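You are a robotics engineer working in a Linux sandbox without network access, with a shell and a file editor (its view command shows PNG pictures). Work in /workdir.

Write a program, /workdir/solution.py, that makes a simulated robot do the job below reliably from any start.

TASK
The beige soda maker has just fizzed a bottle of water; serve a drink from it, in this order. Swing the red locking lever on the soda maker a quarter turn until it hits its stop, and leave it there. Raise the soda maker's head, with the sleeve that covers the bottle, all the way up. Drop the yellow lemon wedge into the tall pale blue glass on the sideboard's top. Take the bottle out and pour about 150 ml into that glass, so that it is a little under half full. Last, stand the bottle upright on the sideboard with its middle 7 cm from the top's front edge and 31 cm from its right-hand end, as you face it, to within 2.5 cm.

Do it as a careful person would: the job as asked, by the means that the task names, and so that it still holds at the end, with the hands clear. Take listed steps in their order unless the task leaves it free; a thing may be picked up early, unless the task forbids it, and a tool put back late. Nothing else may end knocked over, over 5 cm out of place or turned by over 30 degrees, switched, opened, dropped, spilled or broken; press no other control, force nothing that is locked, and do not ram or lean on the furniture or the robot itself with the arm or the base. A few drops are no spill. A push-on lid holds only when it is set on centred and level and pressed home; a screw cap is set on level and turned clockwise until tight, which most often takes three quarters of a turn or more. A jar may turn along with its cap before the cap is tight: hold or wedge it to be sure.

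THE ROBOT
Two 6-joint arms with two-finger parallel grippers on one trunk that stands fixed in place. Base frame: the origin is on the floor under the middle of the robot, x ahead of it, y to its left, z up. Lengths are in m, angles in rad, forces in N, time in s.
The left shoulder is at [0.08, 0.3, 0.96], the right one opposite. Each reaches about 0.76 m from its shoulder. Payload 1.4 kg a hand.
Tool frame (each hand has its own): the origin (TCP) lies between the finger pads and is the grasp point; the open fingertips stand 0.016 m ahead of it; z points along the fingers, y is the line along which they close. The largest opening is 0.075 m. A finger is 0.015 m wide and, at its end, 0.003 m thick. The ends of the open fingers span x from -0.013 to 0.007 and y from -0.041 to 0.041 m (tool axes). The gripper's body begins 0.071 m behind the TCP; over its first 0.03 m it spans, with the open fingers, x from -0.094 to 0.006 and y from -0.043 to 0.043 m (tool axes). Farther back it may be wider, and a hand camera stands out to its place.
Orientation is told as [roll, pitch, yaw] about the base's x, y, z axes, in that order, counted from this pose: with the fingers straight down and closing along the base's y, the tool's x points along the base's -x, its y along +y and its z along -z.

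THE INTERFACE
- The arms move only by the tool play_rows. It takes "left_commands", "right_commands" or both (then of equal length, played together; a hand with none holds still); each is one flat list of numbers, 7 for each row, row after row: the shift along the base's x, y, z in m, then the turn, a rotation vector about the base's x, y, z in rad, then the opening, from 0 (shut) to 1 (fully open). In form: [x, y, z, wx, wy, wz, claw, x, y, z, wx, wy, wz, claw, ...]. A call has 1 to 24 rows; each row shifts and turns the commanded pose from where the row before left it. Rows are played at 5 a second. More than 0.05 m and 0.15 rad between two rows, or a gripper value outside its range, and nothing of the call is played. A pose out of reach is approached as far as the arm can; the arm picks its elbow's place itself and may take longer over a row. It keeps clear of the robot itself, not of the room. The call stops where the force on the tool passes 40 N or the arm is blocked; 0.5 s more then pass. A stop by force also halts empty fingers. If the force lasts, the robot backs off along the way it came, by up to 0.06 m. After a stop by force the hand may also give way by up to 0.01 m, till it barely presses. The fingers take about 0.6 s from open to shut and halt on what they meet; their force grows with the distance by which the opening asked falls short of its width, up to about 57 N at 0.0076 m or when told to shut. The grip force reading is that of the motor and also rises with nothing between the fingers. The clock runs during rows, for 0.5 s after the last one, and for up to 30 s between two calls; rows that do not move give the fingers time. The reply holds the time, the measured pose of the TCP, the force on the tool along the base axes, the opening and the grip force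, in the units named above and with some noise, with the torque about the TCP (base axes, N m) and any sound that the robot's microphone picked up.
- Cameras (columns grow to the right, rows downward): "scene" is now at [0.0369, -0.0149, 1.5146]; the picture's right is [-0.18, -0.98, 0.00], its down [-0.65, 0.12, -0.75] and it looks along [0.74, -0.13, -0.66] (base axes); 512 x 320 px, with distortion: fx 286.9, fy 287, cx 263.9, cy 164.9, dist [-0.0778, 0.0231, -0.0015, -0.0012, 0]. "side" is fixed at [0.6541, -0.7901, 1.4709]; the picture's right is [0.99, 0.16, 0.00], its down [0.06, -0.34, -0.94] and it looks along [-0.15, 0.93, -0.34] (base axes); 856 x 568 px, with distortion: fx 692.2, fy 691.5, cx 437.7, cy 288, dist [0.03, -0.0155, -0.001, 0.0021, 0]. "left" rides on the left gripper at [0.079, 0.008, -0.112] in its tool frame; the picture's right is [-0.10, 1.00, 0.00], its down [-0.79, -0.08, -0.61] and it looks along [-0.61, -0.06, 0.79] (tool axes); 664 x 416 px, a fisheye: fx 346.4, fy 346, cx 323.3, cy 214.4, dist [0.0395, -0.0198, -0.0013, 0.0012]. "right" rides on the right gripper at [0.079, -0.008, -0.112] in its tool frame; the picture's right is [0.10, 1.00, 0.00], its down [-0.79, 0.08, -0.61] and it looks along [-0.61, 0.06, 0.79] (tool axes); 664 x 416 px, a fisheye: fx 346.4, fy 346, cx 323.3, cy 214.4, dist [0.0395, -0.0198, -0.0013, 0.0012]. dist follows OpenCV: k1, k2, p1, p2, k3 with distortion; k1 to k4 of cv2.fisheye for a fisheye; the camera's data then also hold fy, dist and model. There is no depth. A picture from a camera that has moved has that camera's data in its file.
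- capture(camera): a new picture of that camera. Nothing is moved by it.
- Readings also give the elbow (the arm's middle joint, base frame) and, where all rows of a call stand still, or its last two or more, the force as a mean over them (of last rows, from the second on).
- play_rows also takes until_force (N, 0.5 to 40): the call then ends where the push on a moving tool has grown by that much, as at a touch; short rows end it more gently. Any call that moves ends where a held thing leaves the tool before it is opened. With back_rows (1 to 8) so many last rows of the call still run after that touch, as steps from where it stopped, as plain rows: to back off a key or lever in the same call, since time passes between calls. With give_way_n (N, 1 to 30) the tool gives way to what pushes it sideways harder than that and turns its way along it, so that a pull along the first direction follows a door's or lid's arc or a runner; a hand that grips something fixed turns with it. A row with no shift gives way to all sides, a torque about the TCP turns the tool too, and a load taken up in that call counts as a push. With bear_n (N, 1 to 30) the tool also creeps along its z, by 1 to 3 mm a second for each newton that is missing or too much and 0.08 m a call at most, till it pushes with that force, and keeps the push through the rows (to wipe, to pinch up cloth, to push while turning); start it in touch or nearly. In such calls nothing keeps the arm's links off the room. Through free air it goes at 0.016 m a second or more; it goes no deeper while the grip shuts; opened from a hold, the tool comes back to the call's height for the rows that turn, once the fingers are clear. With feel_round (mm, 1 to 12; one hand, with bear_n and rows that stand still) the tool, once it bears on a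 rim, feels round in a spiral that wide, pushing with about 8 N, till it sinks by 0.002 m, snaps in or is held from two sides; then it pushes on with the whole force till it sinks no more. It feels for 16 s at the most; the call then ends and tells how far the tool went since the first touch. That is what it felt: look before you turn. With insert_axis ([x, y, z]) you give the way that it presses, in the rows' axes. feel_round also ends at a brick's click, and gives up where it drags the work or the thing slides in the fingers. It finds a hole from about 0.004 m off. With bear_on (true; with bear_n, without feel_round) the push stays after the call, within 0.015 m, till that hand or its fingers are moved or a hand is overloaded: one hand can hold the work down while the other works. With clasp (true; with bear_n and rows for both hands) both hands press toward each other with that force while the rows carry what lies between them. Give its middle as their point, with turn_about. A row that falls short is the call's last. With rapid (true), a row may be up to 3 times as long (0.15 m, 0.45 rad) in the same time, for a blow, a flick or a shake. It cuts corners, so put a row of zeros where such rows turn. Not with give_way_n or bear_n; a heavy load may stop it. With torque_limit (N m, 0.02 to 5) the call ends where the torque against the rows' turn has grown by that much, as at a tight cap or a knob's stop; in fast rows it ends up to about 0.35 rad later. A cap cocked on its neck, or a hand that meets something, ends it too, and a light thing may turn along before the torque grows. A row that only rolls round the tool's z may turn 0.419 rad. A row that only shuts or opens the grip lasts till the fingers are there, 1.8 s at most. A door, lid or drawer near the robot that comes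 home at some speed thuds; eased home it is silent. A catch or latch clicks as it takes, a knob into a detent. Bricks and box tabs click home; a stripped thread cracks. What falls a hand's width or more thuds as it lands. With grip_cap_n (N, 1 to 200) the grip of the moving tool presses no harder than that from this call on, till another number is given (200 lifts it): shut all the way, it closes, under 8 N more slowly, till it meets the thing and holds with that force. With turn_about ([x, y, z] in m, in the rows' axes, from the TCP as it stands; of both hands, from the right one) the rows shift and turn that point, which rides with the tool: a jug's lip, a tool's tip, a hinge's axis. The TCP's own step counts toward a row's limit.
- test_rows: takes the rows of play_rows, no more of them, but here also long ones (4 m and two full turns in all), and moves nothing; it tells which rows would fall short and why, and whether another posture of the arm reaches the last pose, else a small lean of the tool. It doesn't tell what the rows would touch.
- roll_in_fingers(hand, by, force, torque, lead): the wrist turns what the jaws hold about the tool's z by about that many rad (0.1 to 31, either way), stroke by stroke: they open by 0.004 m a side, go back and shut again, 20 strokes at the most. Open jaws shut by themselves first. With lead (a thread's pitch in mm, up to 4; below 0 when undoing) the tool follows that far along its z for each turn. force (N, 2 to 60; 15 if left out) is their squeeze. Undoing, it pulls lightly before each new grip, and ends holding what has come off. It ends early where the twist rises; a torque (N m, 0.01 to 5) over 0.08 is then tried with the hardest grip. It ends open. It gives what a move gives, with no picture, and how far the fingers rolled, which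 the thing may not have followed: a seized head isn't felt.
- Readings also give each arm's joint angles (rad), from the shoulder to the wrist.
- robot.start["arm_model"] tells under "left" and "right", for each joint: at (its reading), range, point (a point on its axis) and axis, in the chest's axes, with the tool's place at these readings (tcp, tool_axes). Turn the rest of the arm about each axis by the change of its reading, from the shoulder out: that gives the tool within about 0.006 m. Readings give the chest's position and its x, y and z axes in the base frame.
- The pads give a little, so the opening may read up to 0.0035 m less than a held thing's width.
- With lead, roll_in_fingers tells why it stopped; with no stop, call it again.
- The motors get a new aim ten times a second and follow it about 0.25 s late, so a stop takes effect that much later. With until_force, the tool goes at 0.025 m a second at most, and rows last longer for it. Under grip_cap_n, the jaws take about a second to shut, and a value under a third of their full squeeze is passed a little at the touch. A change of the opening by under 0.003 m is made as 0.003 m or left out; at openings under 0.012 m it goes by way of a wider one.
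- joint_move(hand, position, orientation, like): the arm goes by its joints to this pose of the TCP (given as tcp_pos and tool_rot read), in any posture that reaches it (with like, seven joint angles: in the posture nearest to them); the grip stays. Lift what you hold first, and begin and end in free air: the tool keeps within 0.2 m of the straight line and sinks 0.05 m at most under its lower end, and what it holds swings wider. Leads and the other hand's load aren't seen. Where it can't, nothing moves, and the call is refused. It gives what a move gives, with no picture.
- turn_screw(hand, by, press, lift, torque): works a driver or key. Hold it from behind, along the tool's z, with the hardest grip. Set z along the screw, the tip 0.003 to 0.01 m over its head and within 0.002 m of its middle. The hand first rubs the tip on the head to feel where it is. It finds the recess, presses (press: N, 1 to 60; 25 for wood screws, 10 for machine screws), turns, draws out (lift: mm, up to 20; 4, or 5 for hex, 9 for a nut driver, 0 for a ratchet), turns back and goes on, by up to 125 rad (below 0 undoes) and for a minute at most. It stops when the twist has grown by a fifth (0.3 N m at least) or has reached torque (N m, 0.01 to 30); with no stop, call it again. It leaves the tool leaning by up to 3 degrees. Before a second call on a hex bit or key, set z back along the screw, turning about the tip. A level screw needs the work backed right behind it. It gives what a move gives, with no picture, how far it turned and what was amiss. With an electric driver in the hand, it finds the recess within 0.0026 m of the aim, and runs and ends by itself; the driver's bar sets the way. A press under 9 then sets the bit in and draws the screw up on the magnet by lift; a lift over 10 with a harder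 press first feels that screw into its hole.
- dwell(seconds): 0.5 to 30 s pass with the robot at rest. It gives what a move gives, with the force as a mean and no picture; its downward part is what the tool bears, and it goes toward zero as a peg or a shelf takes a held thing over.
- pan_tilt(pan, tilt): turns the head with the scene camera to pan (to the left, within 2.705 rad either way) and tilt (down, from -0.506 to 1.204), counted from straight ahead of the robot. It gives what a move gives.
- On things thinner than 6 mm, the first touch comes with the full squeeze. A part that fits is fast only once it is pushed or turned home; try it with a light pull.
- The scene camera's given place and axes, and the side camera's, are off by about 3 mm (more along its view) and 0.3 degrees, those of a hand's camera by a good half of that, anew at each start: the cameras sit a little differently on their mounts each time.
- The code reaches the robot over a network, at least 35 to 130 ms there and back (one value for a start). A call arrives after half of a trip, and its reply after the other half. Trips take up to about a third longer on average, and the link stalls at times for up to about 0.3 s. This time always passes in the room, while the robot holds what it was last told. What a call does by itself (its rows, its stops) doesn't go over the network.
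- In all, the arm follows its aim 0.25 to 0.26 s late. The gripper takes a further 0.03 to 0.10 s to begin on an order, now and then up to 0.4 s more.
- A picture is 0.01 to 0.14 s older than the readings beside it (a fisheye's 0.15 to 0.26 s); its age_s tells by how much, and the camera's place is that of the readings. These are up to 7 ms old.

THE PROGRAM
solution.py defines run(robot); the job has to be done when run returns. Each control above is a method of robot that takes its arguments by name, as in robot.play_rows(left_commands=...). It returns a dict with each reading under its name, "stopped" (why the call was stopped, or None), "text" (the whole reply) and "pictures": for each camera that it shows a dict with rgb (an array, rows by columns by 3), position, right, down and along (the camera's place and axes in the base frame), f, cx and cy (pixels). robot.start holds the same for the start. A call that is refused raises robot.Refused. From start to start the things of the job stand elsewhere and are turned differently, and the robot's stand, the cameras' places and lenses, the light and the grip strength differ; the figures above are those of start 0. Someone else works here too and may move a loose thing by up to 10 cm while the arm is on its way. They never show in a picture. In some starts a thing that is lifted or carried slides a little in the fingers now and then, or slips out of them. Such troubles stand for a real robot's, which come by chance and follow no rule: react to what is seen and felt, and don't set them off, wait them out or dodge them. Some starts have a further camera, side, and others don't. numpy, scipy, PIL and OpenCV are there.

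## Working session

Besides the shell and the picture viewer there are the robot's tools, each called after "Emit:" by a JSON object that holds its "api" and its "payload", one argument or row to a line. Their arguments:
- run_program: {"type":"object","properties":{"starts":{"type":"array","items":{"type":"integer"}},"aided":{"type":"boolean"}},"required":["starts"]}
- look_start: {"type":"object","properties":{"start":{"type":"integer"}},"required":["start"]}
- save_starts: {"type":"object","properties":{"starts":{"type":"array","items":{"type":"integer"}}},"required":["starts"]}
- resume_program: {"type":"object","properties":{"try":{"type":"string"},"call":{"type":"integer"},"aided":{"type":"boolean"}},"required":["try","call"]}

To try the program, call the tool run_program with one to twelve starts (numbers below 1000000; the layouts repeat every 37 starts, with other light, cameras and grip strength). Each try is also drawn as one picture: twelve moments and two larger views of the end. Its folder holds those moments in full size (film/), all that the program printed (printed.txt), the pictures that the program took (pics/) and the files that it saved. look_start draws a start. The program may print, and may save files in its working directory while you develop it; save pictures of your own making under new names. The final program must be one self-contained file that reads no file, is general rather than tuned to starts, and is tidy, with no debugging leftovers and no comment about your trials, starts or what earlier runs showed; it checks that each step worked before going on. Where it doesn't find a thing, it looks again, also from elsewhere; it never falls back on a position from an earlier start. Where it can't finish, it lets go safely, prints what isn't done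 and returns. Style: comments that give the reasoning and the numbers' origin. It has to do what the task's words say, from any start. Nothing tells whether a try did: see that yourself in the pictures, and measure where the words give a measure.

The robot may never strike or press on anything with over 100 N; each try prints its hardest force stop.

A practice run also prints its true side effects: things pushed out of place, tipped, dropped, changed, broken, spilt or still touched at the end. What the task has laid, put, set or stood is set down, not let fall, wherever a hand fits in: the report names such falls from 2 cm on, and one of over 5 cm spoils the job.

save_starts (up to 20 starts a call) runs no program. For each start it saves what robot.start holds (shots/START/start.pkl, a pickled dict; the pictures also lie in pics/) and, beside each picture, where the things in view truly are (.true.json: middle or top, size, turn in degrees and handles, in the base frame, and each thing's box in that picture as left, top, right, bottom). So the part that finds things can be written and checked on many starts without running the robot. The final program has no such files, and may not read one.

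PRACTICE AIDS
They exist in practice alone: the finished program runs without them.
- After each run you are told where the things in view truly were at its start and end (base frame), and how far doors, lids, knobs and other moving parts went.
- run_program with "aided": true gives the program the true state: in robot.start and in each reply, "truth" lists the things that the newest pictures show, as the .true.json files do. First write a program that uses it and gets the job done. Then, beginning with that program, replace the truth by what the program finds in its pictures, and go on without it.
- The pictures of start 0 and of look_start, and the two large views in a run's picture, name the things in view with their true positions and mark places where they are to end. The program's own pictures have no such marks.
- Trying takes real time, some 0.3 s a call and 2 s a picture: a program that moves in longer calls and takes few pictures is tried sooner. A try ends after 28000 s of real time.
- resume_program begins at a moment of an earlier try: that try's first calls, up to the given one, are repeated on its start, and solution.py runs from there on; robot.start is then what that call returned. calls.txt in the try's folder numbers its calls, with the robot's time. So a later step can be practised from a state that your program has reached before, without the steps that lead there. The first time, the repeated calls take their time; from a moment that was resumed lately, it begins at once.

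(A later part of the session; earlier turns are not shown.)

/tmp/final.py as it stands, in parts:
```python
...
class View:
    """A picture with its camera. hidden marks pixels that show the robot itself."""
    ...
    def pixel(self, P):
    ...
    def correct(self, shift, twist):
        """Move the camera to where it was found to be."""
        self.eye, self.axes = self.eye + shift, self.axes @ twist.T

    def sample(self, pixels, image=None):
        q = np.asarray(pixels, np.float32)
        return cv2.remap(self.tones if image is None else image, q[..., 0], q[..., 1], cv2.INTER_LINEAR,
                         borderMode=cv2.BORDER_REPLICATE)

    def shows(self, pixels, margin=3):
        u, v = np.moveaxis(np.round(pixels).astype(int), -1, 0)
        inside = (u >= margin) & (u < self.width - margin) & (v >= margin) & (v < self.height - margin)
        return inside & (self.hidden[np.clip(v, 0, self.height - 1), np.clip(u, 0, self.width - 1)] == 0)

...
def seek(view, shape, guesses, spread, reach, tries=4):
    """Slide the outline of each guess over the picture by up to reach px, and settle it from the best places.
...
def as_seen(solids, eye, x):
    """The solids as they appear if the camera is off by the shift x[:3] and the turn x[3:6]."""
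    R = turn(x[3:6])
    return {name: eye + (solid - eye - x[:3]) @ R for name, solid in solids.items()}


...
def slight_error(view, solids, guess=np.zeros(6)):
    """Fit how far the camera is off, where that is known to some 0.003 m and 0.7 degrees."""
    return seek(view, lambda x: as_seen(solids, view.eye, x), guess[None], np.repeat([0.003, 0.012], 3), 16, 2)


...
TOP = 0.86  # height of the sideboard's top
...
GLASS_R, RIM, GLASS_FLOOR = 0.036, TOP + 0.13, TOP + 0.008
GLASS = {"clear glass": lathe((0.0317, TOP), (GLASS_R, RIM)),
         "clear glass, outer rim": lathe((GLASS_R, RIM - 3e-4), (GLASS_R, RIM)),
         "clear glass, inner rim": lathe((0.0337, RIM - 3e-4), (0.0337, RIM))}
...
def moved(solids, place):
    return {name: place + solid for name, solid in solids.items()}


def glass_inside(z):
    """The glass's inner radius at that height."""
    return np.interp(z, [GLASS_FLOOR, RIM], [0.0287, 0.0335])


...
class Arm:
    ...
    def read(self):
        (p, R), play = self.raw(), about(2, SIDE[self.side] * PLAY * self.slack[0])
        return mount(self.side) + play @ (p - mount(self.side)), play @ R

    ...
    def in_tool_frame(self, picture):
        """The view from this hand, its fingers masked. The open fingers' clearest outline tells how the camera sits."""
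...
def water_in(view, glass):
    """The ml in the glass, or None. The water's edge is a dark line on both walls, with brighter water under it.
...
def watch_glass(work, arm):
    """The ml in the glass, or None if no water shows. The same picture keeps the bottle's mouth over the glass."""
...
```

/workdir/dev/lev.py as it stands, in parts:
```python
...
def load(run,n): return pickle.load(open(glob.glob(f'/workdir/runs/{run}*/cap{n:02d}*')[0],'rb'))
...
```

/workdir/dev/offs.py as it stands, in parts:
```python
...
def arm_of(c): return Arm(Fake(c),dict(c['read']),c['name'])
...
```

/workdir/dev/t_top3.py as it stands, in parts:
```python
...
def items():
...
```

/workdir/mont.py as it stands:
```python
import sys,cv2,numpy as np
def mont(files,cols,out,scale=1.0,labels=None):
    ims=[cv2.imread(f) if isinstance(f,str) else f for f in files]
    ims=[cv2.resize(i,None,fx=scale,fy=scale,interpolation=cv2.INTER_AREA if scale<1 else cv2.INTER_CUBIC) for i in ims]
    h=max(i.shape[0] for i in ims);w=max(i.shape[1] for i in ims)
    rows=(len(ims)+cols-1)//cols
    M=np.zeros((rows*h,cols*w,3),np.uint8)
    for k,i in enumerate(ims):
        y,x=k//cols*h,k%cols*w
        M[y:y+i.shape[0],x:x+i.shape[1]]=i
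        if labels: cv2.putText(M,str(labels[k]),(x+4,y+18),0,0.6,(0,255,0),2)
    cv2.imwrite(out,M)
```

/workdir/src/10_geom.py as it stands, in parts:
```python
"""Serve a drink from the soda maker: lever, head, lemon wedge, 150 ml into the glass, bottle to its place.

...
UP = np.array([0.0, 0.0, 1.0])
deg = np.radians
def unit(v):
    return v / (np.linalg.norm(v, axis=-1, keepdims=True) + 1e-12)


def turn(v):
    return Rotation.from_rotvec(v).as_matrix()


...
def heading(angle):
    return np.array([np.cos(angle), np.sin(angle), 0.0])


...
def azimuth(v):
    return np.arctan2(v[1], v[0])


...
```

```bash
cd /workdir && cat dev/gl_data.py dev/gl_test2.py dev/g_data.py dev/g_show.py dev/g_t5.py; ls -la dev/*.pkl /tmp/*.pkl 2>/dev/null; cat src/50_workplace.py
```

```text
# hand pictures near the glass, with a reference pose from maker + glass at their true places
import sys;sys.path[:0]=['/workdir','/workdir/dev']
from offs import *
import re
from multiprocessing import Pool
INNER={"clear inside":lathe((0.0287,GLASS_FLOOR),(0.0335,RIM))}
def one(f):
    d=f.rsplit('/',1)[0];c=pickle.load(open(f,'rb'));n=int(re.search(r'cap(\d+)',f)[1]);T=c['T']
    if 'tall glass' not in T or 'soda maker head' not in T or T['soda maker head']['now']>0.01: return
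    a=arm_of(c);g=np.r_[T['tall glass']['centre'][:2],0];p,R=a.read()
    if not 0.007<a.gap()<0.04 or np.linalg.norm(p-g-RIM*UP)>0.2: return
    if a.gap()>0.025 and T['soda bottle']['tilt']<40: return
    txt=open(d+'/log.txt').read()
    tot=[(int(m[1]),np.array(m[2].split(),float)/1000,deg(np.array(m[3].split(),float))) for m in re.finditer(r'learn '+a.side[0]+r' cap (\d+) moved \[.*?\] total \[(.*?)\] \[(.*?)\]',txt)]
    prev=[t for t in tot if t[0]<n]
    if not prev: return
    _,dp,dw=prev[-1]
    for h in sorted(glob.glob(d+f'/cap*_{a.side}_*.pkl'))[:6]:
        cc=pickle.load(open(h,'rb'));b=arm_of(cc);b.camera=a.camera;b.in_tool_frame(cc['cam']);a.camera=b.camera
    v=a.in_tool_frame(c['cam']);p,R=p+dp,turn(dw)@R;v.correct(p+R@v.eye-v.eye,R)
    m=maker_of(T);sol={**m.solids(a.gap()<0.025),**moved({**GLASS,**INNER},g)}
    fit=camera_error(v,sol,0.012,0.05);tw=turn(fit.x[3:6])
    return dict(f=f,gap=a.gap(),eye=v.eye,axes=v.axes,hidden=v.hidden,p=p,g=g,ref=v.eye+fit.x[:3]+tw@(p-v.eye),x=fit.x,score=fit.score,n=len(fit.hits),nm=(~np.char.startswith(fit.names,'clear')).sum())
if __name__=='__main__':
    fs=sorted(glob.glob('/workdir/runs/04[24578]*/cap*_[lr]*_fix.pkl'))
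    D=[d for d in Pool(2).map(one,fs,4) if d];pickle.dump(D,open('/tmp/gldata.pkl','wb'));print(len(D))
from gl_data import *
D=[d for d in pickle.load(open('/tmp/gldata.pkl','rb'))]
def f1(a):
    k,d,bad=a;c=pickle.load(open(d['f'],'rb'));v=View(c['cam']);v.eye,v.axes,v.hidden=d['eye'],d['axes'],d['hidden']
    rng=np.random.default_rng(k)
    near=d['gap']<0.025 and np.linalg.norm(d['p']-d['g']-RIM*UP)<0.075
    m=maker_of(c['T']);m=m.changed(x=m.origin[0]+rng.normal()*0.002,y=m.origin[1]+rng.normal()*0.002,yaw=m.yaw+rng.normal()*0.01)
    e0=np.r_[rng.normal(size=2)*0.0015,0]+bad*heading(rng.uniform(0,6.28))
    glass=moved({**GLASS,**GLASS_INSIDE},d['g']+e0)
    rough=camera_error(v,{**m.solids(d['gap']<0.025),**glass},*(NEARLY_RIGHT if near else FAR_OFF))
    fit=seek(v,lambda x:as_seen(glass,v.eye,x),rough.x[None],np.repeat([0.003,0.012],3),16,2)
    out=[]
    for f in (rough,fit):
        p=v.eye+f.x[:3]+turn(f.x[3:6])@(d['p']-v.eye);e=p-d['ref']-e0;ah=level(d['g']-v.eye)
        out.append(np.array([e@ah,e@np.cross(UP,ah),e[2]])*1000)
    return 'near' if near else 'far' if d['gap']<0.025 else 'pour',rough.score,fit.score,out[0],out[1],np.linalg.norm(fit.x[:3])*1000,rough.part('clear glass')
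for bad in map(float,sys.argv[1:]):
    R=Pool(2).map(f1,[(k,d,bad) for k,d in enumerate(D)])
    for k in ('far','near','pour'):
        Q=[r for r in R if r[0]==k]
        if not Q: continue
        print(bad,k,len(Q),'rough score',np.percentile([r[1] for r in Q],[0,10,50,100]).round(2).tolist(),'glass',np.percentile([r[2] for r in Q],[0,10,50,90,100]).round(2).tolist(),'shift max %.0f'%max(r[5] for r in Q))
        for j in (3,4):
            E=np.array([r[j] for r in Q]);print('     mean',E.mean(0),'sd',E.std(0),'max',np.abs(E).max(0))
    if not bad:
        for d,r in zip(D,R):
            if r[2]<0.56 or np.abs(r[4]).max()>6: print(d['f'][14:34],r[0],'%.2f %.2f'%r[1:3],r[3].round(),r[4].round(),'ref %.2f %d'%(d['score'],d['nm']))
# in-hand bottle pictures with the true place of the bottle's middle in the tool frame
import sys;sys.path[:0]=['/workdir','/workdir/dev']
from offs import *
import re
from multiprocessing import Pool
def one(f):
    d=f.rsplit('/',1)[0];c=pickle.load(open(f,'rb'));n=int(re.search(r'cap(\d+)',f)[1]);a=arm_of(c);T=c['T']
    txt=open(d+'/log.txt').read()
    tot=[(int(m[1]),np.array(m[2].split(),float)/1000,deg(np.array(m[3].split(),float))) for m in re.finditer(r'learn '+a.side[0]+r' cap (\d+) moved \[.*?\] total \[(.*?)\] \[(.*?)\]',txt)]
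    _,dp,dw=min(tot,key=lambda t:abs(t[0]-n+0.1))
    # the camera's mount, from an earlier picture with open fingers
    for g in sorted(glob.glob(d+f'/cap*_{a.side}_fix.pkl'))[:6]:
        cc=pickle.load(open(g,'rb'));b=arm_of(cc);b.camera=a.camera;b.in_tool_frame(cc['cam']);a.camera=b.camera
    v=a.in_tool_frame(c['cam']);tool=View(c['cam']);tool.eye,tool.axes,tool.hidden=v.eye.copy(),v.axes.copy(),v.hidden.copy()
    p,R=a.read();p,R=p+dp,turn(dw)@R
    v.correct(p+R@v.eye-v.eye,R)
    m=maker_of(T)
    sol={**m.solids(False),**moved(GLASS,np.r_[T['tall glass']['centre'][:2],0])}
    fit=camera_error(v,sol,0.008,0.025);tw=turn(fit.x[3:6]);p,R=v.eye+fit.x[:3]+tw@(p-v.eye),tw@R
    return dict(f=f,side=a.side,gap=a.gap(),eye=tool.eye,axes=tool.axes,hidden=tool.hidden,loc=(np.array(T['soda bottle']['centre'])-p)@R,score=fit.score,n=len(fit.hits),R=R,tilt=T['soda bottle']['tilt'])
fs=[f for f in sorted(glob.glob('/workdir/runs/04[24]*/cap*sight_grip*')) if 'start27' not in f or int(re.search(r'cap(\d+)',f)[1])<130]
D=Pool(2).map(one,fs);pickle.dump(D,open('/tmp/gdata.pkl','wb'))
for d in D: print(d['f'][14:36],d['side'][0],'score %.2f n %d'%(d['score'],d['n']),(d['loc']*1000).round(),'sw %.0f'%np.degrees(np.arctan2(*(d['loc']-MOUTH)[[2,0]])-np.arctan2(*Grip().place(np.array([0,0,BOTTLE_H-1])) [[2,0]])),d['tilt'])
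from g_test import *
from mont import *
SOL={**BOTTLE,**NECK,**ring(0.0195,0.213)};ims=[];L=[]
for k in eval(sys.argv[1]):
    d=D[k];x,s,e,_=fit_one((d,{**BOTTLE,**NECK},[0.005,0.002,0.005,0.07],8));v=view_of(d)
    im=cv2.resize(v.rgb[:,:,::-1].copy(),None,fx=2,fy=2,interpolation=cv2.INTER_CUBIC)
    o=Outline(v,{n:Grip(x).place(so) for n,so in SOL.items()},9.0)
    for u,w in o.pixels: cv2.circle(im,(int(u*2+1),int(w*2+1)),1,(0,255,0),-1)
    ims.append(im[::-1,::-1][300:,330:1030].copy());L.append(f"{d['f'][14:32]} {s:.2f} {(e*1000).round()}")
mont(ims,3,'/workdir/v/a.png',0.75,L)
from g_test import *
import re
SOL={**BOTTLE,**NECK};sp=np.array([0.005,0.002,0.003,0.07])
D.sort(key=lambda d:(d['f'].split('/')[-2],int(re.search(r'cap(\d+)',d['f'])[1])))
def allfits(d):
    v=view_of(d);shape=lambda x:{n:Grip(x).place(s) for n,s in SOL.items()}
    G=np.array([[sl,0,dz,sw] for sl in (-0.002,0.005,0.012) for dz in ((-0.006,0.001) if d['gap']>0.0325 else (-0.024,-0.017)) for sw in deg([-12,-4,4,12,20,28])])
    return [(lambda f:(f.x,f.score,Grip(f.x).place(0.115*UP)-d['loc']))(settle(v,shape,g,g*[1,0,1,1],sp,(5,3,1.8,1.1))) for g in G]
t=time.time();A=Pool(2).map(allfits,D);print('cpu',(time.time()-t)*2/len(D))
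for pen in (0,0.5,1,2,3):
    run=None;E=[];rows=[]
    for d,a in zip(D,A):
        if d['f'].split('/')[-2]!=run: run=d['f'].split('/')[-2];last=Grip().place(0*UP)
        b=max(a,key=lambda r:r[1]-pen*np.linalg.norm(Grip(r[0]).place(0*UP)-last));last=Grip(b[0]).place(0*UP);E.append(b[2]*1000)
        rows.append((d['f'][14:34],(b[0][:3]*1000).round(),round(np.degrees(b[0][3])),round(b[1],2),(b[2]*1000).round(),round(d['score'],2)))
    E=np.array(E);ok=np.abs(E).max(1)<12;print('pen',pen,'bad',(~ok).sum(),E[ok].mean(0),E[ok].std(0),[r for r,o in zip(rows,ok) if not o])
    if pen==1: keep=rows
for r in keep: print(*r)
-rw-r--r-- 1 agent agent  7719421 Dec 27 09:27 /tmp/M.pkl
-rw-r--r-- 1 agent agent      220 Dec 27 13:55 /tmp/P.pkl
-rw-r--r-- 1 agent agent 11368786 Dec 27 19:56 /tmp/fill.pkl
-rw-r--r-- 1 agent agent  1258339 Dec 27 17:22 /tmp/gall.pkl
-rw-r--r-- 1 agent agent 12730223 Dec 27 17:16 /tmp/gdata.pkl
-rw-r--r-- 1 agent agent 18827376 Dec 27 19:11 /tmp/gldata.pkl
-rw-r--r-- 1 agent agent    19132 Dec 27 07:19 /tmp/offs.pkl
-rw-r--r-- 1 agent agent    33556 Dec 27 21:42 /tmp/track0.pkl
-rw-r--r-- 1 agent agent    26561 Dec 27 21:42 /tmp/track1.pkl
-rw-r--r-- 1 agent agent    28663 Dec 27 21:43 /tmp/track10.pkl
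-rw-r--r-- 1 agent agent    33592 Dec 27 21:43 /tmp/track11.pkl
-rw-r--r-- 1 agent agent    27215 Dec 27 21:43 /tmp/track12.pkl
-rw-r--r-- 1 agent agent    33588 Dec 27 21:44 /tmp/track13.pkl
-rw-r--r-- 1 agent agent    31256 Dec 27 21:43 /tmp/track14.pkl
-rw-r--r-- 1 agent agent    33449 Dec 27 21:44 /tmp/track15.pkl
-rw-r--r-- 1 agent agent    31588 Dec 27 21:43 /tmp/track16.pkl
-rw-r--r-- 1 agent agent    31587 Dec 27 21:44 /tmp/track17.pkl
-rw-r--r-- 1 agent agent    29486 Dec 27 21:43 /tmp/track18.pkl
-rw-r--r-- 1 agent agent    33558 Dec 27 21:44 /tmp/track19.pkl
-rw-r--r-- 1 agent agent    32050 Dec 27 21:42 /tmp/track2.pkl
-rw-r--r-- 1 agent agent    31246 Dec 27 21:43 /tmp/track20.pkl
-rw-r--r-- 1 agent agent    26485 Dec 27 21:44 /tmp/track21.pkl
-rw-r--r-- 1 agent agent    31223 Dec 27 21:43 /tmp/track22.pkl
-rw-r--r-- 1 agent agent    31951 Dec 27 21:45 /tmp/track23.pkl
-rw-r--r-- 1 agent agent    30866 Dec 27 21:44 /tmp/track24.pkl
-rw-r--r-- 1 agent agent    28303 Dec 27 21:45 /tmp/track25.pkl
-rw-r--r-- 1 agent agent    39088 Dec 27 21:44 /tmp/track26.pkl
-rw-r--r-- 1 agent agent    33593 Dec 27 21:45 /tmp/track27.pkl
-rw-r--r-- 1 agent agent    30537 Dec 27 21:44 /tmp/track28.pkl
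-rw-r--r-- 1 agent agent    26506 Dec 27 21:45 /tmp/track29.pkl
-rw-r--r-- 1 agent agent    32782 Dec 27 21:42 /tmp/track3.pkl
-rw-r--r-- 1 agent agent    27564 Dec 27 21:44 /tmp/track30.pkl
-rw-r--r-- 1 agent agent    31633 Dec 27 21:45 /tmp/track31.pkl
-rw-r--r-- 1 agent agent    27928 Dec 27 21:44 /tmp/track32.pkl
-rw-r--r-- 1 agent agent    31600 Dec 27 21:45 /tmp/track33.pkl
-rw-r--r-- 1 agent agent    26925 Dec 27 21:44 /tmp/track34.pkl
-rw-r--r-- 1 agent agent    26843 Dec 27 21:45 /tmp/track35.pkl
-rw-r--r-- 1 agent agent    31258 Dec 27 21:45 /tmp/track36.pkl
-rw-r--r-- 1 agent agent    30503 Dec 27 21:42 /tmp/track4.pkl
-rw-r--r-- 1 agent agent    26836 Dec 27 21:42 /tmp/track5.pkl
-rw-r--r-- 1 agent agent    32687 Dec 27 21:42 /tmp/track6.pkl
-rw-r--r-- 1 agent agent    27112 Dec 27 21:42 /tmp/track7.pkl
-rw-r--r-- 1 agent agent    30879 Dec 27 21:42 /tmp/track8.pkl
-rw-r--r-- 1 agent agent    32062 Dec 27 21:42 /tmp/track9.pkl
-rw-r--r-- 1 agent agent     7657 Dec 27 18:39 /tmp/wplan.pkl
-rw-r--r-- 1 agent agent     7935 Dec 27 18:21 dev/layouts.pkl


# ---------------------------------------------------------------- the workplace

# How far a hand's camera may be off (m, rad): in a new posture, and a short move after a fix.
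FAR_OFF, NEARLY_RIGHT = (0.012, 0.05), (0.005, 0.02)


class Workplace:
    """What is known of the things, and the two arms that work on them."""

    def __init__(self, robot):
        self.robot, self.readings = robot, dict(robot.start)
        self.arms = [Arm(robot, self.readings, side) for side in SIDE]
        self.parked = set()
        self.head_error = np.zeros(6)
        self.maker = self.maker_at_first = self.top = self.glass = self.filter = None
        self.glass_floor = None      # its colours when the glass was last seen from the head
        self.bottle = None           # its foot, while it stands
        self.grip = None             # how it sits in the hand
        self.slides = 0              # how often it was seen to have slid there
        self.fill = None             # the ml in the bottle
        self.poured = 0.0            # the ml in the glass
        self.lemon_served = False
        self.lift_force = 13.5       # N: the maker's head slides from about 13 N on
        self.nudge_force = 6.5       # N: the maker turns on the top from about 7 N on
        self.plan = self.pick = None  # the plan under way, and the one by which the wedge was picked up
        self.failed = []             # the plans that went wrong in this step

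    def holder(self, name):
        return next((arm for arm in self.arms if arm.holds == name), None)

    def other(self, arm):
        return next(other for other in self.arms if other is not arm)

    def bottle_is_inside(self):
        return self.bottle is not None and np.linalg.norm(self.bottle - self.maker.place(BASE_TOP * UP)) < 0.005

    def under(self, point):
        """The spot under the point, on the maker's base or else on the top."""
        spot = point * [1, 1, 0] + TOP * UP
        return spot + (BASE_TOP - TOP) * UP * (distance_to(self.maker.body_blocks()[:1], spot + 0.005 * UP) < 0)

    # ------------------------------------------------------------ looking from the head

    def picture(self, camera="scene"):
        view = View(self.robot.capture(camera=camera)["pictures"][camera])
        if camera == "scene":
            view.correct(self.head_error[:3], turn(self.head_error[3:]))
        for arm in self.arms:
            arm.hide_in(view)
        return view

    def look_for(self, name, finder):
        """What the finder makes of a picture; if need be with the arms away, the head turned, or from the side."""
        found = finder(self.picture())
        if found is None:
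            self.park(*self.arms)
            found = finder(self.picture())
        pan, tilt = self.readings["head pan, tilt"]
        turns = 0
        for left, down in ((0.35, 0), (-0.35, 0), (0, 0.25), (0.8, 0), (-0.8, 0)):
            if found is None:
                self.robot.pan_tilt(pan=pan + left, tilt=min(tilt + down, 1.2))
                found, turns = finder(self.picture()), turns + 1
        if turns and self.maker:
            self.robot.pan_tilt(pan=pan, tilt=tilt)
        if found is None and "side" in self.robot.start["pictures"]:
            found = finder(self.picture("side"))
        if found is None:
            raise Trouble(f"{name} isn't to be seen")
        return found

    def survey(self):
        self.maker, self.head_error = self.look_for("the soda maker", find_maker)
        self.maker_at_first, self.bottle = self.maker.changed(), self.maker.place(BASE_TOP * UP)
        self.locate_top()
        self.locate_glass()
        self.locate_top()  # a glass that stands before the top's end is taken for that end, until it is masked
        self.filter = find_near(self.picture(), FILTER, self.maker.place([0.08, 0.24, TOP]), 0.08)

    def locate_top(self):
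        def finder(view):
            if self.glass is not None:
                view.hidden |= view.cover(self.glass + GLASS["clear glass"], 2)
            return find_top(view, self.maker)

        self.top = self.look_for("the sideboard's corner", finder)

    def is_free(self, spots, beyond=0.0):
        """Which spots lie on the top, or that far beyond its end, and in front of or beside the maker."""
        (a, b, _), (depth, from_end, _) = self.maker.local(spots).T, self.top.local(spots).T
        return (depth > 0) & (depth < TOP_DEPTH) & (from_end > -beyond) & (b < 0.5) & ((abs(b) > 0.07) | (a < -0.07))

    def overhang(self, spots):
        """How far each spot lies outside where a falling wedge would stay on the top: 0.07 m within its edges."""
        return np.maximum(0.07 - self.top.local(spots)[..., :2].min(-1), 0)

    def locate_glass(self):
        """It is sought all over the top at first, and later as far off as someone may have moved it."""
        steps = np.arange(-0.05, 1.0, 0.008)
        spots = self.top.place([[a, b, 0] for a in steps[(steps > 0.025) & (steps < TOP_DEPTH)] for b in steps])
        a, b, _ = self.maker.local(spots).T
        spots = spots[self.is_free(spots, 0.05) & ((b < 0) | (a < -0.09))]  # the water filter on the left is blue, too
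        if self.glass is not None:
            spots = spots[np.linalg.norm(spots - self.glass, axis=1) < 0.12]
        if self.bottle is not None:  # the full bottle looks much like it
            spots = spots[np.linalg.norm((spots - self.bottle)[:, :2], axis=1) > BOTTLE_R + GLASS_R]

        def finder(view):
            foot = find_glass(view, spots)
            return None if foot is None else (foot, floor_colours(view, foot))

        last, self.glass = self.glass, None
        try:
            last, self.glass_floor = self.look_for("the glass", finder)
        finally:
            self.glass = last

    def locate_maker(self):
        """Pushes shuffle the maker by some millimetres, and the bottle in it."""
        inside = self.bottle_is_inside()

        def finder(view):
            steps = np.array(list(itertools.product((0, -0.015, 0.015), (0,), (0, 0.1, -0.1, -0.2, -0.3))))
            fit = seek(view, lambda x: self.maker.changed(x=x[0], y=x[1], yaw=x[2]).solids(inside),
                       np.r_[self.maker.origin[:2], self.maker.yaw] + steps, np.array([0.02, 0.02, 0.15]), 40)
            return fit.x if fit.score > GOOD_FIT and len(fit.hits) > 100 else None

        x, y, yaw = self.look_for("the soda maker", finder)
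        self.maker = self.maker.changed(x=x, y=y, yaw=yaw)
        if inside:
            self.bottle = self.maker.place(BASE_TOP * UP)

    def read_lever(self):
        """The head's camera reads it to within 8 degrees. That tells a lever gone astray, but not one at its stop."""
        fit = fit_moving(self.picture(), self.maker, "lever", *HEAD_CAMERA_ERROR[2:4])
        if min(fit.score, fit.part("flag")) > GOOD_FIT + 0.1 and abs(fit.x[6] - self.maker.lever) > deg(13):
            self.maker.lever = float(np.clip(fit.x[6], 0, deg(80)))

    def locate_bottle(self):
        """It is sought where it was let go, and then as far off as someone may have moved it."""
        def finder(view):
            for within, z in itertools.product((0.04, 0.11), {self.bottle[2]: 0, TOP: 0}):
                foot = find_near(view, BOTTLE, self.bottle * [1, 1, 0] + z * UP, within)
                if foot is not None and self.under(foot)[2] == z and self.top.local(foot)[:2].min() > 0:
                    if distance_to(self.blocks("bottle", "top", "base"), foot + 0.01 * UP) > BOTTLE_R / 2:
                        may_lean = distance_to(self.maker.body_blocks()[:1], foot) < BOTTLE_R + 0.025
                        return under_neck(view, foot) if may_lean else foot
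            return None

        self.bottle = self.look_for("the bottle", finder)

    def look_round(self):
        """With the empty hands out of the way, see anew how the maker and the glass stand."""
        self.park(*(arm for arm in self.arms if not arm.holds))
        self.locate_maker()
        self.read_lever()
        self.locate_glass()

    # ------------------------------------------------------------ moving

    def blocks(self, *without):
        """What the arms keep clear of. Until the glass is found, it may stand anywhere ahead."""
        maker, top, parts = self.maker, self.top, {}
        if maker:
            base, *body = maker.body_blocks()
            parts.update(base=[base], body=body, head=maker.head_blocks(), lever=maker.lever_blocks())
            # Other appliances stand to its left. If the nearest, a water filter with a tap, isn't seen, room is left.
            parts["others"] = [block(maker.place([0.22, 1.165, 0]), maker.yaw, 0.25, 1.0, 0, 1.3)]
        if self.filter is not None:
            tap = self.filter - 0.1 * heading(maker.yaw)
            parts["others"] = [post(self.filter, 0.09, TOP, 1.23), block(tap, maker.yaw, 0.035, 0.02, 0.98, 1.07)]
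        if top:
            parts["top"] = [block(top.place([0.5, 1.0, 0]), top.yaw, 0.5, 1.0, 0, TOP)]
            parts["wall"] = [block(top.place([TOP_DEPTH + 0.5, 0, 0]), top.yaw, 0.5, 3.0, 0, 3.0)]
            far_left = top.local(maker.origin)[1] + 1.4
            parts["others"].append(block(top.place([0.6, far_left, 0]), top.yaw, 0.5, 1.0, 0, 1.3))
        if self.bottle is not None:
            parts["bottle"] = bottle_blocks(self.bottle)
        parts["glass"] = [block([2.3, 0], 0, 2.0, 3.0, 0, RIM - 0.03) if self.glass is None
                          else post(self.glass, GLASS_R + 0.004, TOP, RIM)]
        return [row for name, rows in parts.items() if name not in without for row in rows]

    def choose(self, plans, room, **options):
        """The best plan, or None. One that is much like a plan that went wrong costs more."""
        for old, plan in itertools.product(self.failed, plans):
            if plan.arm is old.arm:
                plan.cost += 0.3 * np.exp(-np.linalg.norm(plan.poses[0][1] - old.poses[0][1]) / 0.3)
        return best_plan(plans, room, **options)

    def travel(self, arm, pose, gap=None):
        """Take one hand to a pose in free air. The other waits aside, so that the two never meet."""
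        self.park(self.other(arm))
        self.go(arm, pose, gap)

    def go(self, arm, pose, gap=None):
        self.parked.discard(arm)
        way = find_way(arm, arm.meant(), pose, max(arm.gap(), gap or 0), self.blocks(),
                       lambda places: 12 * self.overhang(places).mean() if arm.holds == "wedge" else 0)
        if way is None:
            raise Trouble(f"the {arm.side} hand has no clear way")
        if gap is not None:
            arm.opening = gap / FULL_GAP
        if arm.holds == "bottle":
            arm.carry(thinned(arm.meant(), way))
        else:
            arm.follow(way, 0.2, rest=1)

    def park(self, *arms):
        """Draw these arms in above the things, and swing them out of the head's view."""
        for arm in arms:
            if arm not in self.parked:
                p, R = arm.meant()
                if p[2] < TOP + 0.05 and arm.spare([(p + 0.05 * UP, R)])[0] > 0.004:
                    arm.follow([(p + 0.05 * UP, R)], 0.2)
                ahead = bearing(arm.side, self.maker.origin) if self.maker else 0.0
                swing = np.clip(ahead + SIDE[arm.side] * deg(70), deg(-80), deg(80))
                height, pitch = (1.27, GRIP_PITCH) if arm.holds == "bottle" else (1.12, -0.3)
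                self.go(arm, (mount(arm.side) * [1, 1, 0] + 0.36 * heading(swing) + height * UP, aim(swing, pitch)))
                self.parked.add(arm)

    def back_off(self):
        """After trouble, give up what has slipped out, and take each empty hand out the way it came."""
        for arm in self.arms:
            if arm.has_lost_it():
                if arm.holds == "bottle":
                    self.bottle = self.under(arm.pose()[0])
                arm.let_go(0.04)
            if arm not in self.parked and arm.holds != "bottle":
                if not arm.holds and arm.opening == 0 and arm.gap() > 0.007:
                    arm.let_go(FULL_GAP)
                pose = arm.pose()
                tight = clearance(arm.side, [pose], arm.balls(arm.gap()), self.blocks())[0] < 0.03
                arm.follow([backed(pose, 0.08 * tight)], 0.06, push=0 * UP)

    # ------------------------------------------------------------ looking from the hands

    def fix(self, arm, off=NEARLY_RIGHT, least=GOOD_FIT):
        """Correct the arm by a picture of the maker. Returns whether that was made out."""
        view = arm.look()
        fit = camera_error(view, self.maker.solids(self.bottle_is_inside()), *off)
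        if fit.score < least or len(fit.hits) < 60:
            return False
        arm.learn(view, fit.x)
        return True

    def fix_by_glass(self, arm, off):
        """Correct the arm by the glass. That alone tells little of the camera's turn, so the maker counts at first."""
        view, before, glass = arm.look(), arm.pose()[0], moved({**GLASS, **GLASS_INSIDE}, self.glass)
        rough = camera_error(view, {**self.maker.solids(self.bottle_is_inside()), **glass}, *off)
        fit = slight_error(view, glass, rough.x)
        with arm.on_trial():
            arm.learn(view, fit.x)
            # A correction that is too large for the arm means that the glass was moved.
            too_large = np.linalg.norm(arm.pose()[0] - before) > 2 * off[0] + 0.012
            if too_large or min(rough.score, fit.score) < 0.9 * FAIR_FIT:
                raise Trouble("the glass isn't where it was seen")

    def measure(self, arm, name, expected, off=NEARLY_RIGHT):
        """Correct the arm, and read the maker's lever or lift. Returns the reading and its uncertainty.

        From close by, the head may hide the part. So a second look is taken from farther back."""
        parts, values = MOVING[name]
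        for back in (0, 0.07):
            if back:
                arm.follow([backed(arm.meant(), back, 0.4)], 0.08, rest=1)
            view = arm.look()
            for off in {off: 0, FAR_OFF: 0}:
                fit = fit_moving(view, self.maker.changed(**{name: expected}), name, *off)
                if fit.score > GOOD_FIT and fit.part(parts[0]) > 0.35:
                    arm.learn(view, fit.x)
                    return float(np.clip(fit.x[6], 0, values[-1])), fit.error[6]
        raise Trouble(f"the maker's {name} can't be made out")

    def stand_off(self, plan):
        """Take the hand to where it points at the plan's first pose, and an error of 0.04 m does no harm."""
        poses = [plan.backed(by) for by in (0.06, 0.08, 0.1, 0.12, 0.15)]
        gaps = np.minimum(plan.gaps(self.blocks(), poses), 0.04)
        self.plan = plan
        self.travel(plan.arm, poses[gaps.argmax()], plan.gap)

    def check_reach(self, plan):
        """Correcting an arm may show that it doesn't get as far as planned."""
        if plan.arm.spare(plan.poses).min() < min(plan.spare / 2, 0.004):
            self.plan = None  # the plan wasn't at fault
            raise Trouble(f"the {plan.arm.side} arm is shorter than it reads")

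    def approach(self, plan):
        """Take the hand to the plan's first pose. The arm is corrected far off, and again 0.03 m short of it."""
        arm = plan.arm
        self.stand_off(plan)
        if not self.fix(arm, FAR_OFF):
            raise Trouble(f"the {arm.side} hand can't make out the maker")
        self.check_reach(plan)
        arm.follow([plan.backed(0.03)], 0.07)
        arm.trim(0.003)
        self.fix(arm)
        arm.follow([plan.poses[0]], 0.04)
        arm.trim(0.0012)
```

```bash
cd /workdir && cat dev/offs.py | head -40; cat > dev/wd_data.py <<'EOF'
# pictures of the glass while pouring, with the camera fitted to the glass
import sys;sys.path[:0]=['/workdir','/workdir/dev']
from offs import *
import re
from multiprocessing import Pool
def run(d):
    fs=sorted(glob.glob(d+'/cap*watch_glass.pkl'),key=lambda f:int(re.search(r'cap(\d+)',f)[1]));txt=open(d+'/log.txt').read();out=[];cams={}
    for f in fs:
        c=pickle.load(open(f,'rb'));n=int(re.search(r'cap(\d+)',f)[1]);T=c['T'];a=arm_of(c)
        tot=[(int(m[1]),np.array(m[2].split(),float)/1000,deg(np.array(m[3].split(),float))) for m in re.finditer(r'learn '+a.side[0]+r' cap (\d+) moved \[.*?\] total \[(.*?)\] \[(.*?)\]',txt)]
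        prev=[t for t in tot if t[0]<=n]
        if not prev or 'tall glass' not in T: continue
        _,dp,dw=prev[-1];g=np.r_[T['tall glass']['centre'][:2],0]
        v=a.in_tool_frame(c['cam']);p,R=a.read();p,R=p+dp,turn(dw)@R;v.correct(p+R@v.eye-v.eye,R)
        fit=seek(v,lambda x:as_seen(moved(GLASS,g),v.eye,x),np.zeros(6)[None],np.repeat([0.005,0.012],3),30,3);v.correct(fit.x[:3],turn(fit.x[3:]))
        fit=slight_error(v,moved(GLASS,g));v.correct(fit.x[:3],turn(fit.x[3:]))
        m=re.search(rf'watch_glass (\S+) cap {n}\n',txt)
        out.append(dict(f=f,n=n,eye=v.eye,axes=v.axes,hidden=np.packbits(v.hidden),g=g,score=fit.score,t=c['read']['time_s'],tilt=T['soda bottle'].get('tilt'),wedge=np.array(T['lemon wedge']['centre']),was=m and m[1],now=water_in(v,g)))
    return out
def view_of(d):
    v=View(pickle.load(open(d['f'],'rb'))['cam']);v.eye,v.axes=d['eye'],d['axes'];v.hidden=np.unpackbits(d['hidden'])[:v.height*v.width].reshape(v.height,v.width);return v
if __name__=='__main__':
    ds=sorted({f.rsplit('/',1)[0] for f in glob.glob('/workdir/runs/*/cap*watch_glass.pkl')})
    try: D=pickle.load(open('/tmp/wd.pkl','rb'))
    except Exception: D={}
    ds=[d for d in ds if d.split('/')[-1] not in D]
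    D.update({d.split('/')[-1]:r for d,r in zip(ds,Pool(2).map(run,ds,1)) if r});pickle.dump(D,open('/tmp/wd.pkl','wb'));print(len(D))
EOF
cd dev && time python3 wd_data.py && python3 - <<'EOF'
import pickle,numpy as np
D=pickle.load(open('/tmp/wd.pkl','rb'))
for k,r in D.items():
    if k>='050': print(k[:16],' '.join(f"{d['was'] if d['was']!='None' else '-'}({(d['wedge'][2]-0.86)*1000:.0f})" for d in r))
EOF
```

```text
import sys,pickle,glob;sys.path[:0]=['/workdir','/workdir/dev']
from lib import *
np.set_printoptions(precision=1,suppress=True,linewidth=200)
def maker_of(T):
    c=T['soda maker catch'];h=T['soda maker head'];d=np.array(c['pivot'][:2])-h['handles'][0][:2]
    yaw=np.arctan2(d[1],d[0])-np.arctan2(-0.058,0.114)
    if abs(wrap(4*yaw+np.pi)%np.pi)<0.04 or abs(wrap(4*yaw+np.pi)%np.pi)>np.pi-0.04: yaw=deg(45*round(np.degrees(yaw)/45))
    o=np.array(c['pivot'])-about(2,yaw)@PIVOT
    m=Maker(o[0],o[1],yaw);m.lever=deg(c['now']);m.lift=0.135-h['now'];return m
class Fake:
    def __init__(s,c): s.c=c;s.start={"pictures":{c["name"]:c["cam"]}}
    def capture(s,camera): return {'pictures':{camera:s.c['cam']}}
def arm_of(c): return Arm(Fake(c),dict(c['read']),c['name'])
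if __name__=='__main__':
  out=[]
  for f in sorted(glob.glob('/workdir/runs/*/cap*_left_*.pkl')+glob.glob('/workdir/runs/*/cap*_right_*.pkl')):
    c=pickle.load(open(f,'rb'))
    if 'soda maker head' not in c['T'] or 'soda maker catch' not in c['T']: continue
    try: a=arm_of(c);m=maker_of(c['T'])
    except Exception as e: continue
    v=a.look();D=m.solids()
    fit=seek(v,lambda x:as_seen(D,v.eye,x),np.zeros(6),np.r_[[0.015]*3,[0.05]*3],70)
    if fit.score<0.56 or len(fit.hits)<200: continue
    a.learn(v,fit.x);q,qt=joints_for(a.side,[a.read(),a.pose()])[0]
    out.append((f.split('/')[-2].split('start')[1],a.side,q,a.read(),a.pose(),np.array(a.value('force')),f))
    print(f.split('/')[-2][:3],out[-1][0],a.side[0],f.split('_')[-1][:-4].ljust(7),round(fit.score,2),'q',np.degrees(q).round(0),'d',np.degrees(qt-q),'sh',a.shift*1000,flush=True)
  pickle.dump(out,open('/tmp/offs.pkl','wb'))
62
050_start374 -(16) -(16) -(16) -(16) -(16) 74(16) 99(16) 126(16) 142(16)
050_start376 -(16) -(16) -(16) -(16) -(16) 91(16) 117(16) 138(16) 145(16)
050_start385 -(16) -(16) -(16) -(16) -(16) -(16) -(16) 112(16) 135(16) 153(16)
050_start386 -(16) -(16) -(16) -(16) -(16) -(16) -(16) 123(16) 147(16) 151(16)
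050_start392 -(16) -(16) -(16) -(16) -(16) -(16) 76(16) 100(16) 126(16) 147(16) 151(16)
050_start394 -(16) -(16) -(16) -(16) -(16) -(16) -(16) -(16) 87(16) -(16) 133(16) 144(16)
050_start399 -(17) -(17) -(17) 145(17) 159(17)
050_start400 -(24) -(24) -(24) -(24) -(24) -(24) 104(24) 128(24) 142(24)
050_start401 -(16) -(16) -(16) -(16) 70(16) 96(16) 123(16) 141(16) 147(16)
050_start402 -(16) -(16) -(16) -(16) -(16) -(16) -(16) 100(16) 123(16) 145(16) 153(16)
050_start405 -(16) -(16) -(16) -(16) -(16) -(16) -(16) -(16) 147(16) 163(16)
052_start409 -(16) -(16) -(16) -(16) -(16) 72(16) 101(16) 122(16) 138(16) 144(16)
052_start410 -(16) -(16) -(16) -(16) -(16) 81(16) 107(16) 135(16) 147(16)
052_start411 -(16) -(16) -(16) -(16) -(16) 69(16) 90(16) 114(16) 139(16) 151(16)
052_start418 -(16) -(16) -(16) -(16) -(16) -(16) -(16) 76(16) 104(16) 125(16) 141(16) 144(16)
052_start420 -(16) -(16) -(16) -(16) -(16) -(16) -(16) -(16) 90(16) 114(16) 141(16) 145(16)
052_start423 -(22) -(22) -(22) -(22) -(22) -(22) 79(22) -(22) 136(22) 145(22)
052_start429 -(16) -(16) -(16) -(16) -(16) -(16) 86(16) 113(16) 131(16) 142(16)
052_start434 -(16) -(16) -(16) -(16) -(16) -(16) 97(16) 132(16) 147(16)
052_start436 -(16) -(16) -(16) -(16) 76(16) -(16) -(16) 139(16) 154(16)
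052_start455 -(16) -(16) -(16) -(16) -(16) -(16) -(16) 69(16) 93(16) 113(16) 132(16) 136(16)
053_start444 -(16) -(16) -(16) -(16) -(16) -(16) 97(16) 126(16) 136(16)
053_start445 -(16) -(16) -(16) -(16) -(16) -(16) -(16) -(16) 76(16) 93(16) 113(16) 142(16) 151(16)
053_start452 -(16) -(16) -(16) -(16) -(16) -(16) 89(16) -(16) 141(16) 154(16)
053_start453 -(22) -(22) -(22) -(22) -(22) 69(22) 93(22) 117(22) 132(22) 139(22)
053_start456 -(16) -(16) -(16) -(16) 80(16) 104(16) 132(16) 142(16)
053_start459 -(16) -(16) -(16) -(16) -(16) -(16) 89(16) 116(16) 136(16) 150(16)
053_start462 -(16) -(16) -(16) -(16) -(16) -(16) -(16) -(16) -(16) 193(16) 205(16)
053_start463 -(16) -(16) -(16) -(16) -(16) 70(16) 101(16) 125(16) 142(16) 148(16)
053_start470 -(19) -(19) -(19) -(19) -(19) -(19) 90(19) 117(19) 141(19) 147(19)
053_start472 -(16) -(16) -(16) -(16) -(16) 73(16) 103(16) 117(16) 135(16) 145(16)
053_start477 -(16) -(16) -(16) -(16) -(16) -(16) -(16) -(16) 120(16) 144(16) 156(16)
053_start480 -(16) -(16) -(16) -(16) -(16) -(16) 74(16) -(16) -(16) 147(16) 162(16)
real	1m20.905s
user	2m20.671s
sys	0m13.843s
```

```bash
cd /workdir/dev && cat > wd_show.py <<'EOF'
from wd_data import *
from mont import *
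D=pickle.load(open('/tmp/wd.pkl','rb'))
def crop(d,size=230):
    v=view_of(d);g=d['g'];c=g+(TOP+0.06)*UP
    w=unit(c-v.eye);r=unit(np.cross(w,UP));dn=np.cross(w,r);dist=np.linalg.norm(c-v.eye)
    a,b=np.meshgrid(np.linspace(-0.05,0.05,size),np.linspace(-0.075,0.075,int(size*1.5)))
    px=v.pixel(c+a[...,None]*r+b[...,None]*dn).astype(np.float32)
    return cv2.remap(v.rgb[:,:,::-1].copy(),px[...,0],px[...,1],cv2.INTER_CUBIC)
if __name__=='__main__':
    ims=[];L=[];n=int(sys.argv[2])
    for k in sys.argv[1].split(','):
        r=[D[x] for x in D if k in x][-1][-n:]
        for d in [r[0]]*(n-len(r))+r: ims.append(crop(d,200));L.append(f"{d['n']} {d['was']} {d['now'] and round(d['now'])}")
    mont(ims,n,'/workdir/v/a.png',1,L)
EOF
python3 wd_show.py start462,start480,start405,start399 8
```

```text
(no output)
```

View /workdir/v/a.png

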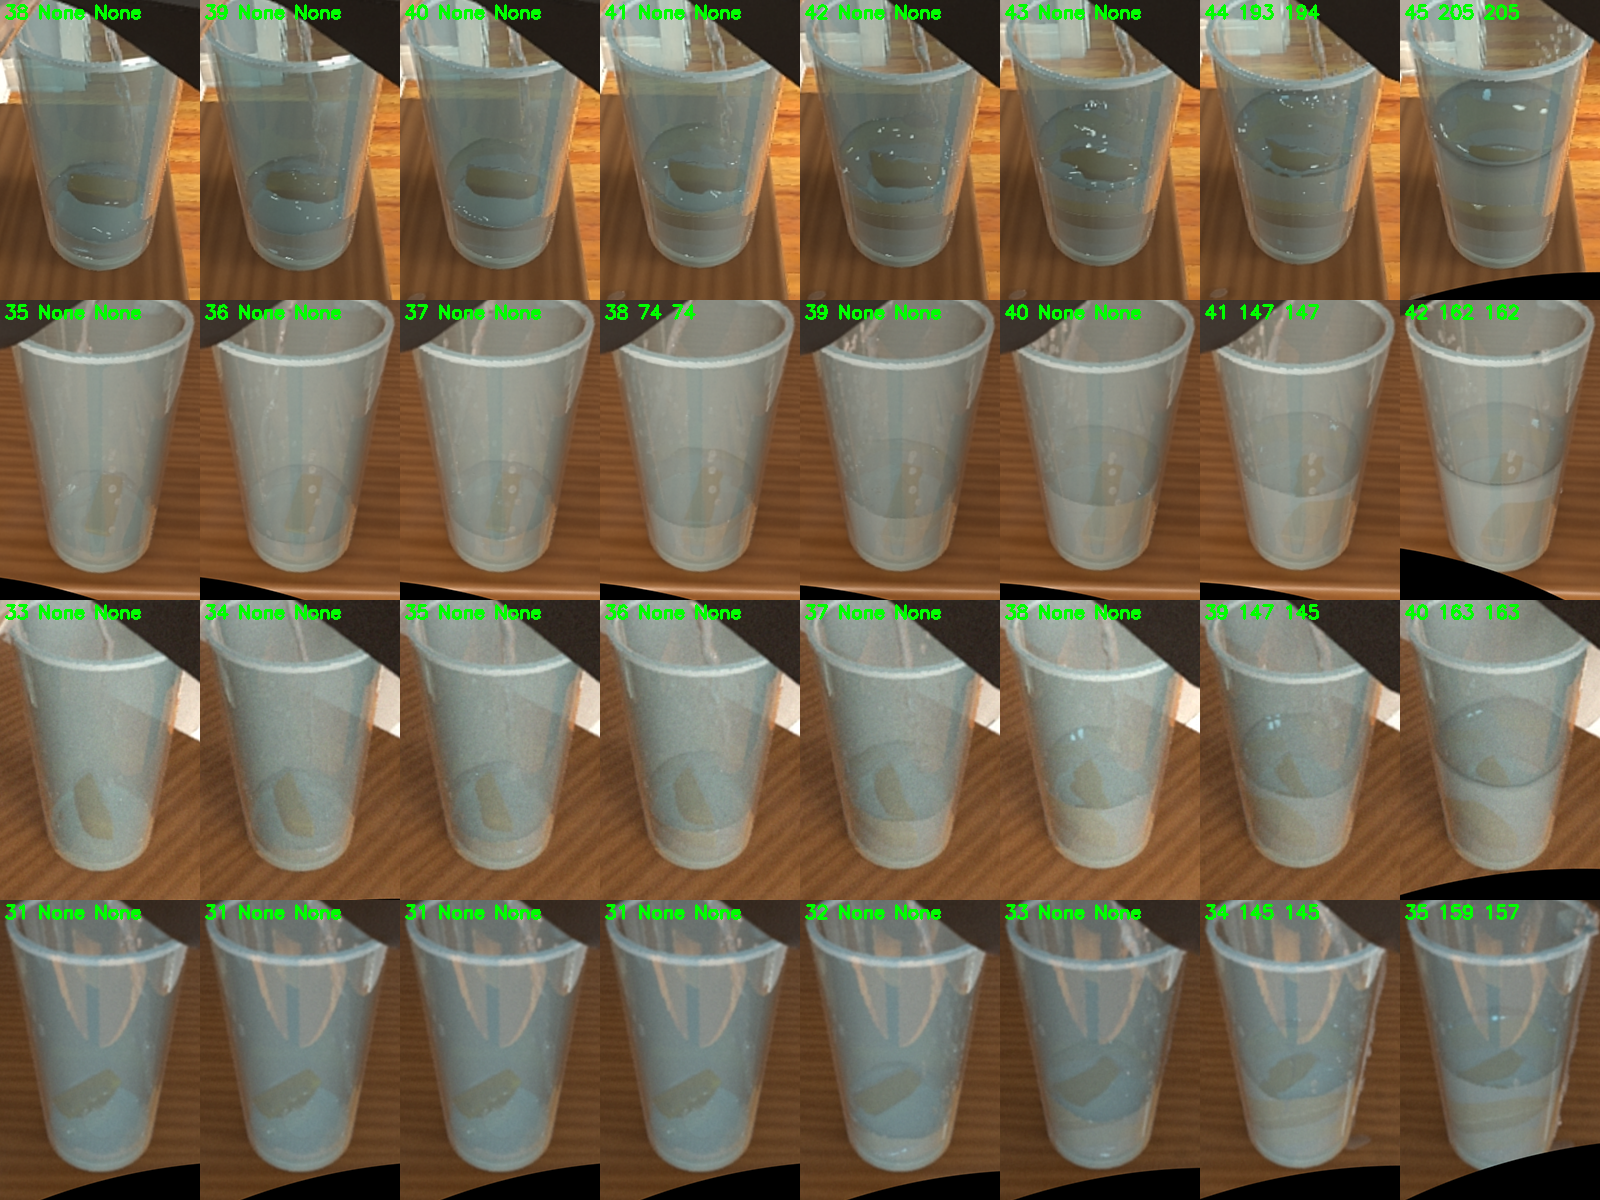

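```bash
cd /workdir/dev && cat > wd_wall.py <<'EOF'
from wd_data import *
D=pickle.load(open('/tmp/wd.pkl','rb'))
H=np.arange(TOP+0.008,RIM-0.015,0.0005);A=deg(np.arange(-180,180,3))
def wall(d):
    v=view_of(d);g=d['g']
    around=np.array([heading(azimuth(v.eye-g)+a) for a in A])
    px=v.pixel(g+np.multiply.outer(glass_inside(H),around)+H[:,None,None]*UP)
    return np.where(v.shows(px)[...,None],v.sample(px),np.nan).astype(np.float32)
def job(k): return [wall(d) for d in D[k]]
if __name__=='__main__':
    W=dict(zip(D,Pool(2).map(job,list(D))));pickle.dump(W,open('/tmp/ww.pkl','wb'))
EOF
python3 wd_wall.py; cat > wd_v.py <<'EOF'
from wd_wall import *
from mont import *
W=pickle.load(open('/tmp/ww.pkl','rb'))
ims=[];L=[];n=int(sys.argv[2])
for k in sys.argv[1].split(','):
    key=[x for x in D if k in x][-1];r=list(zip(D[key],W[key]))[-n:]
    for d,w in [r[0]]*(n-len(r))+r:
        w=np.nan_to_num(w-np.nanmedian(w,(0,1)));b,x,y=np.moveaxis(w,-1,0)
        im=np.dstack([b-x/4-y/6,b+y/3,b+x/4-y/6])*500+128
        ims.append(cv2.resize(np.clip(im,0,255).astype(np.uint8)[::-1],(160,214)));L.append(f"{d['n']} {d['now'] and round(d['now'])}")
mont(ims,n,'/workdir/v/a.png',1,L)
EOF
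python3 wd_v.py start462,start480,start405,start399,start436,start394 10
```

```text
(no output)
```

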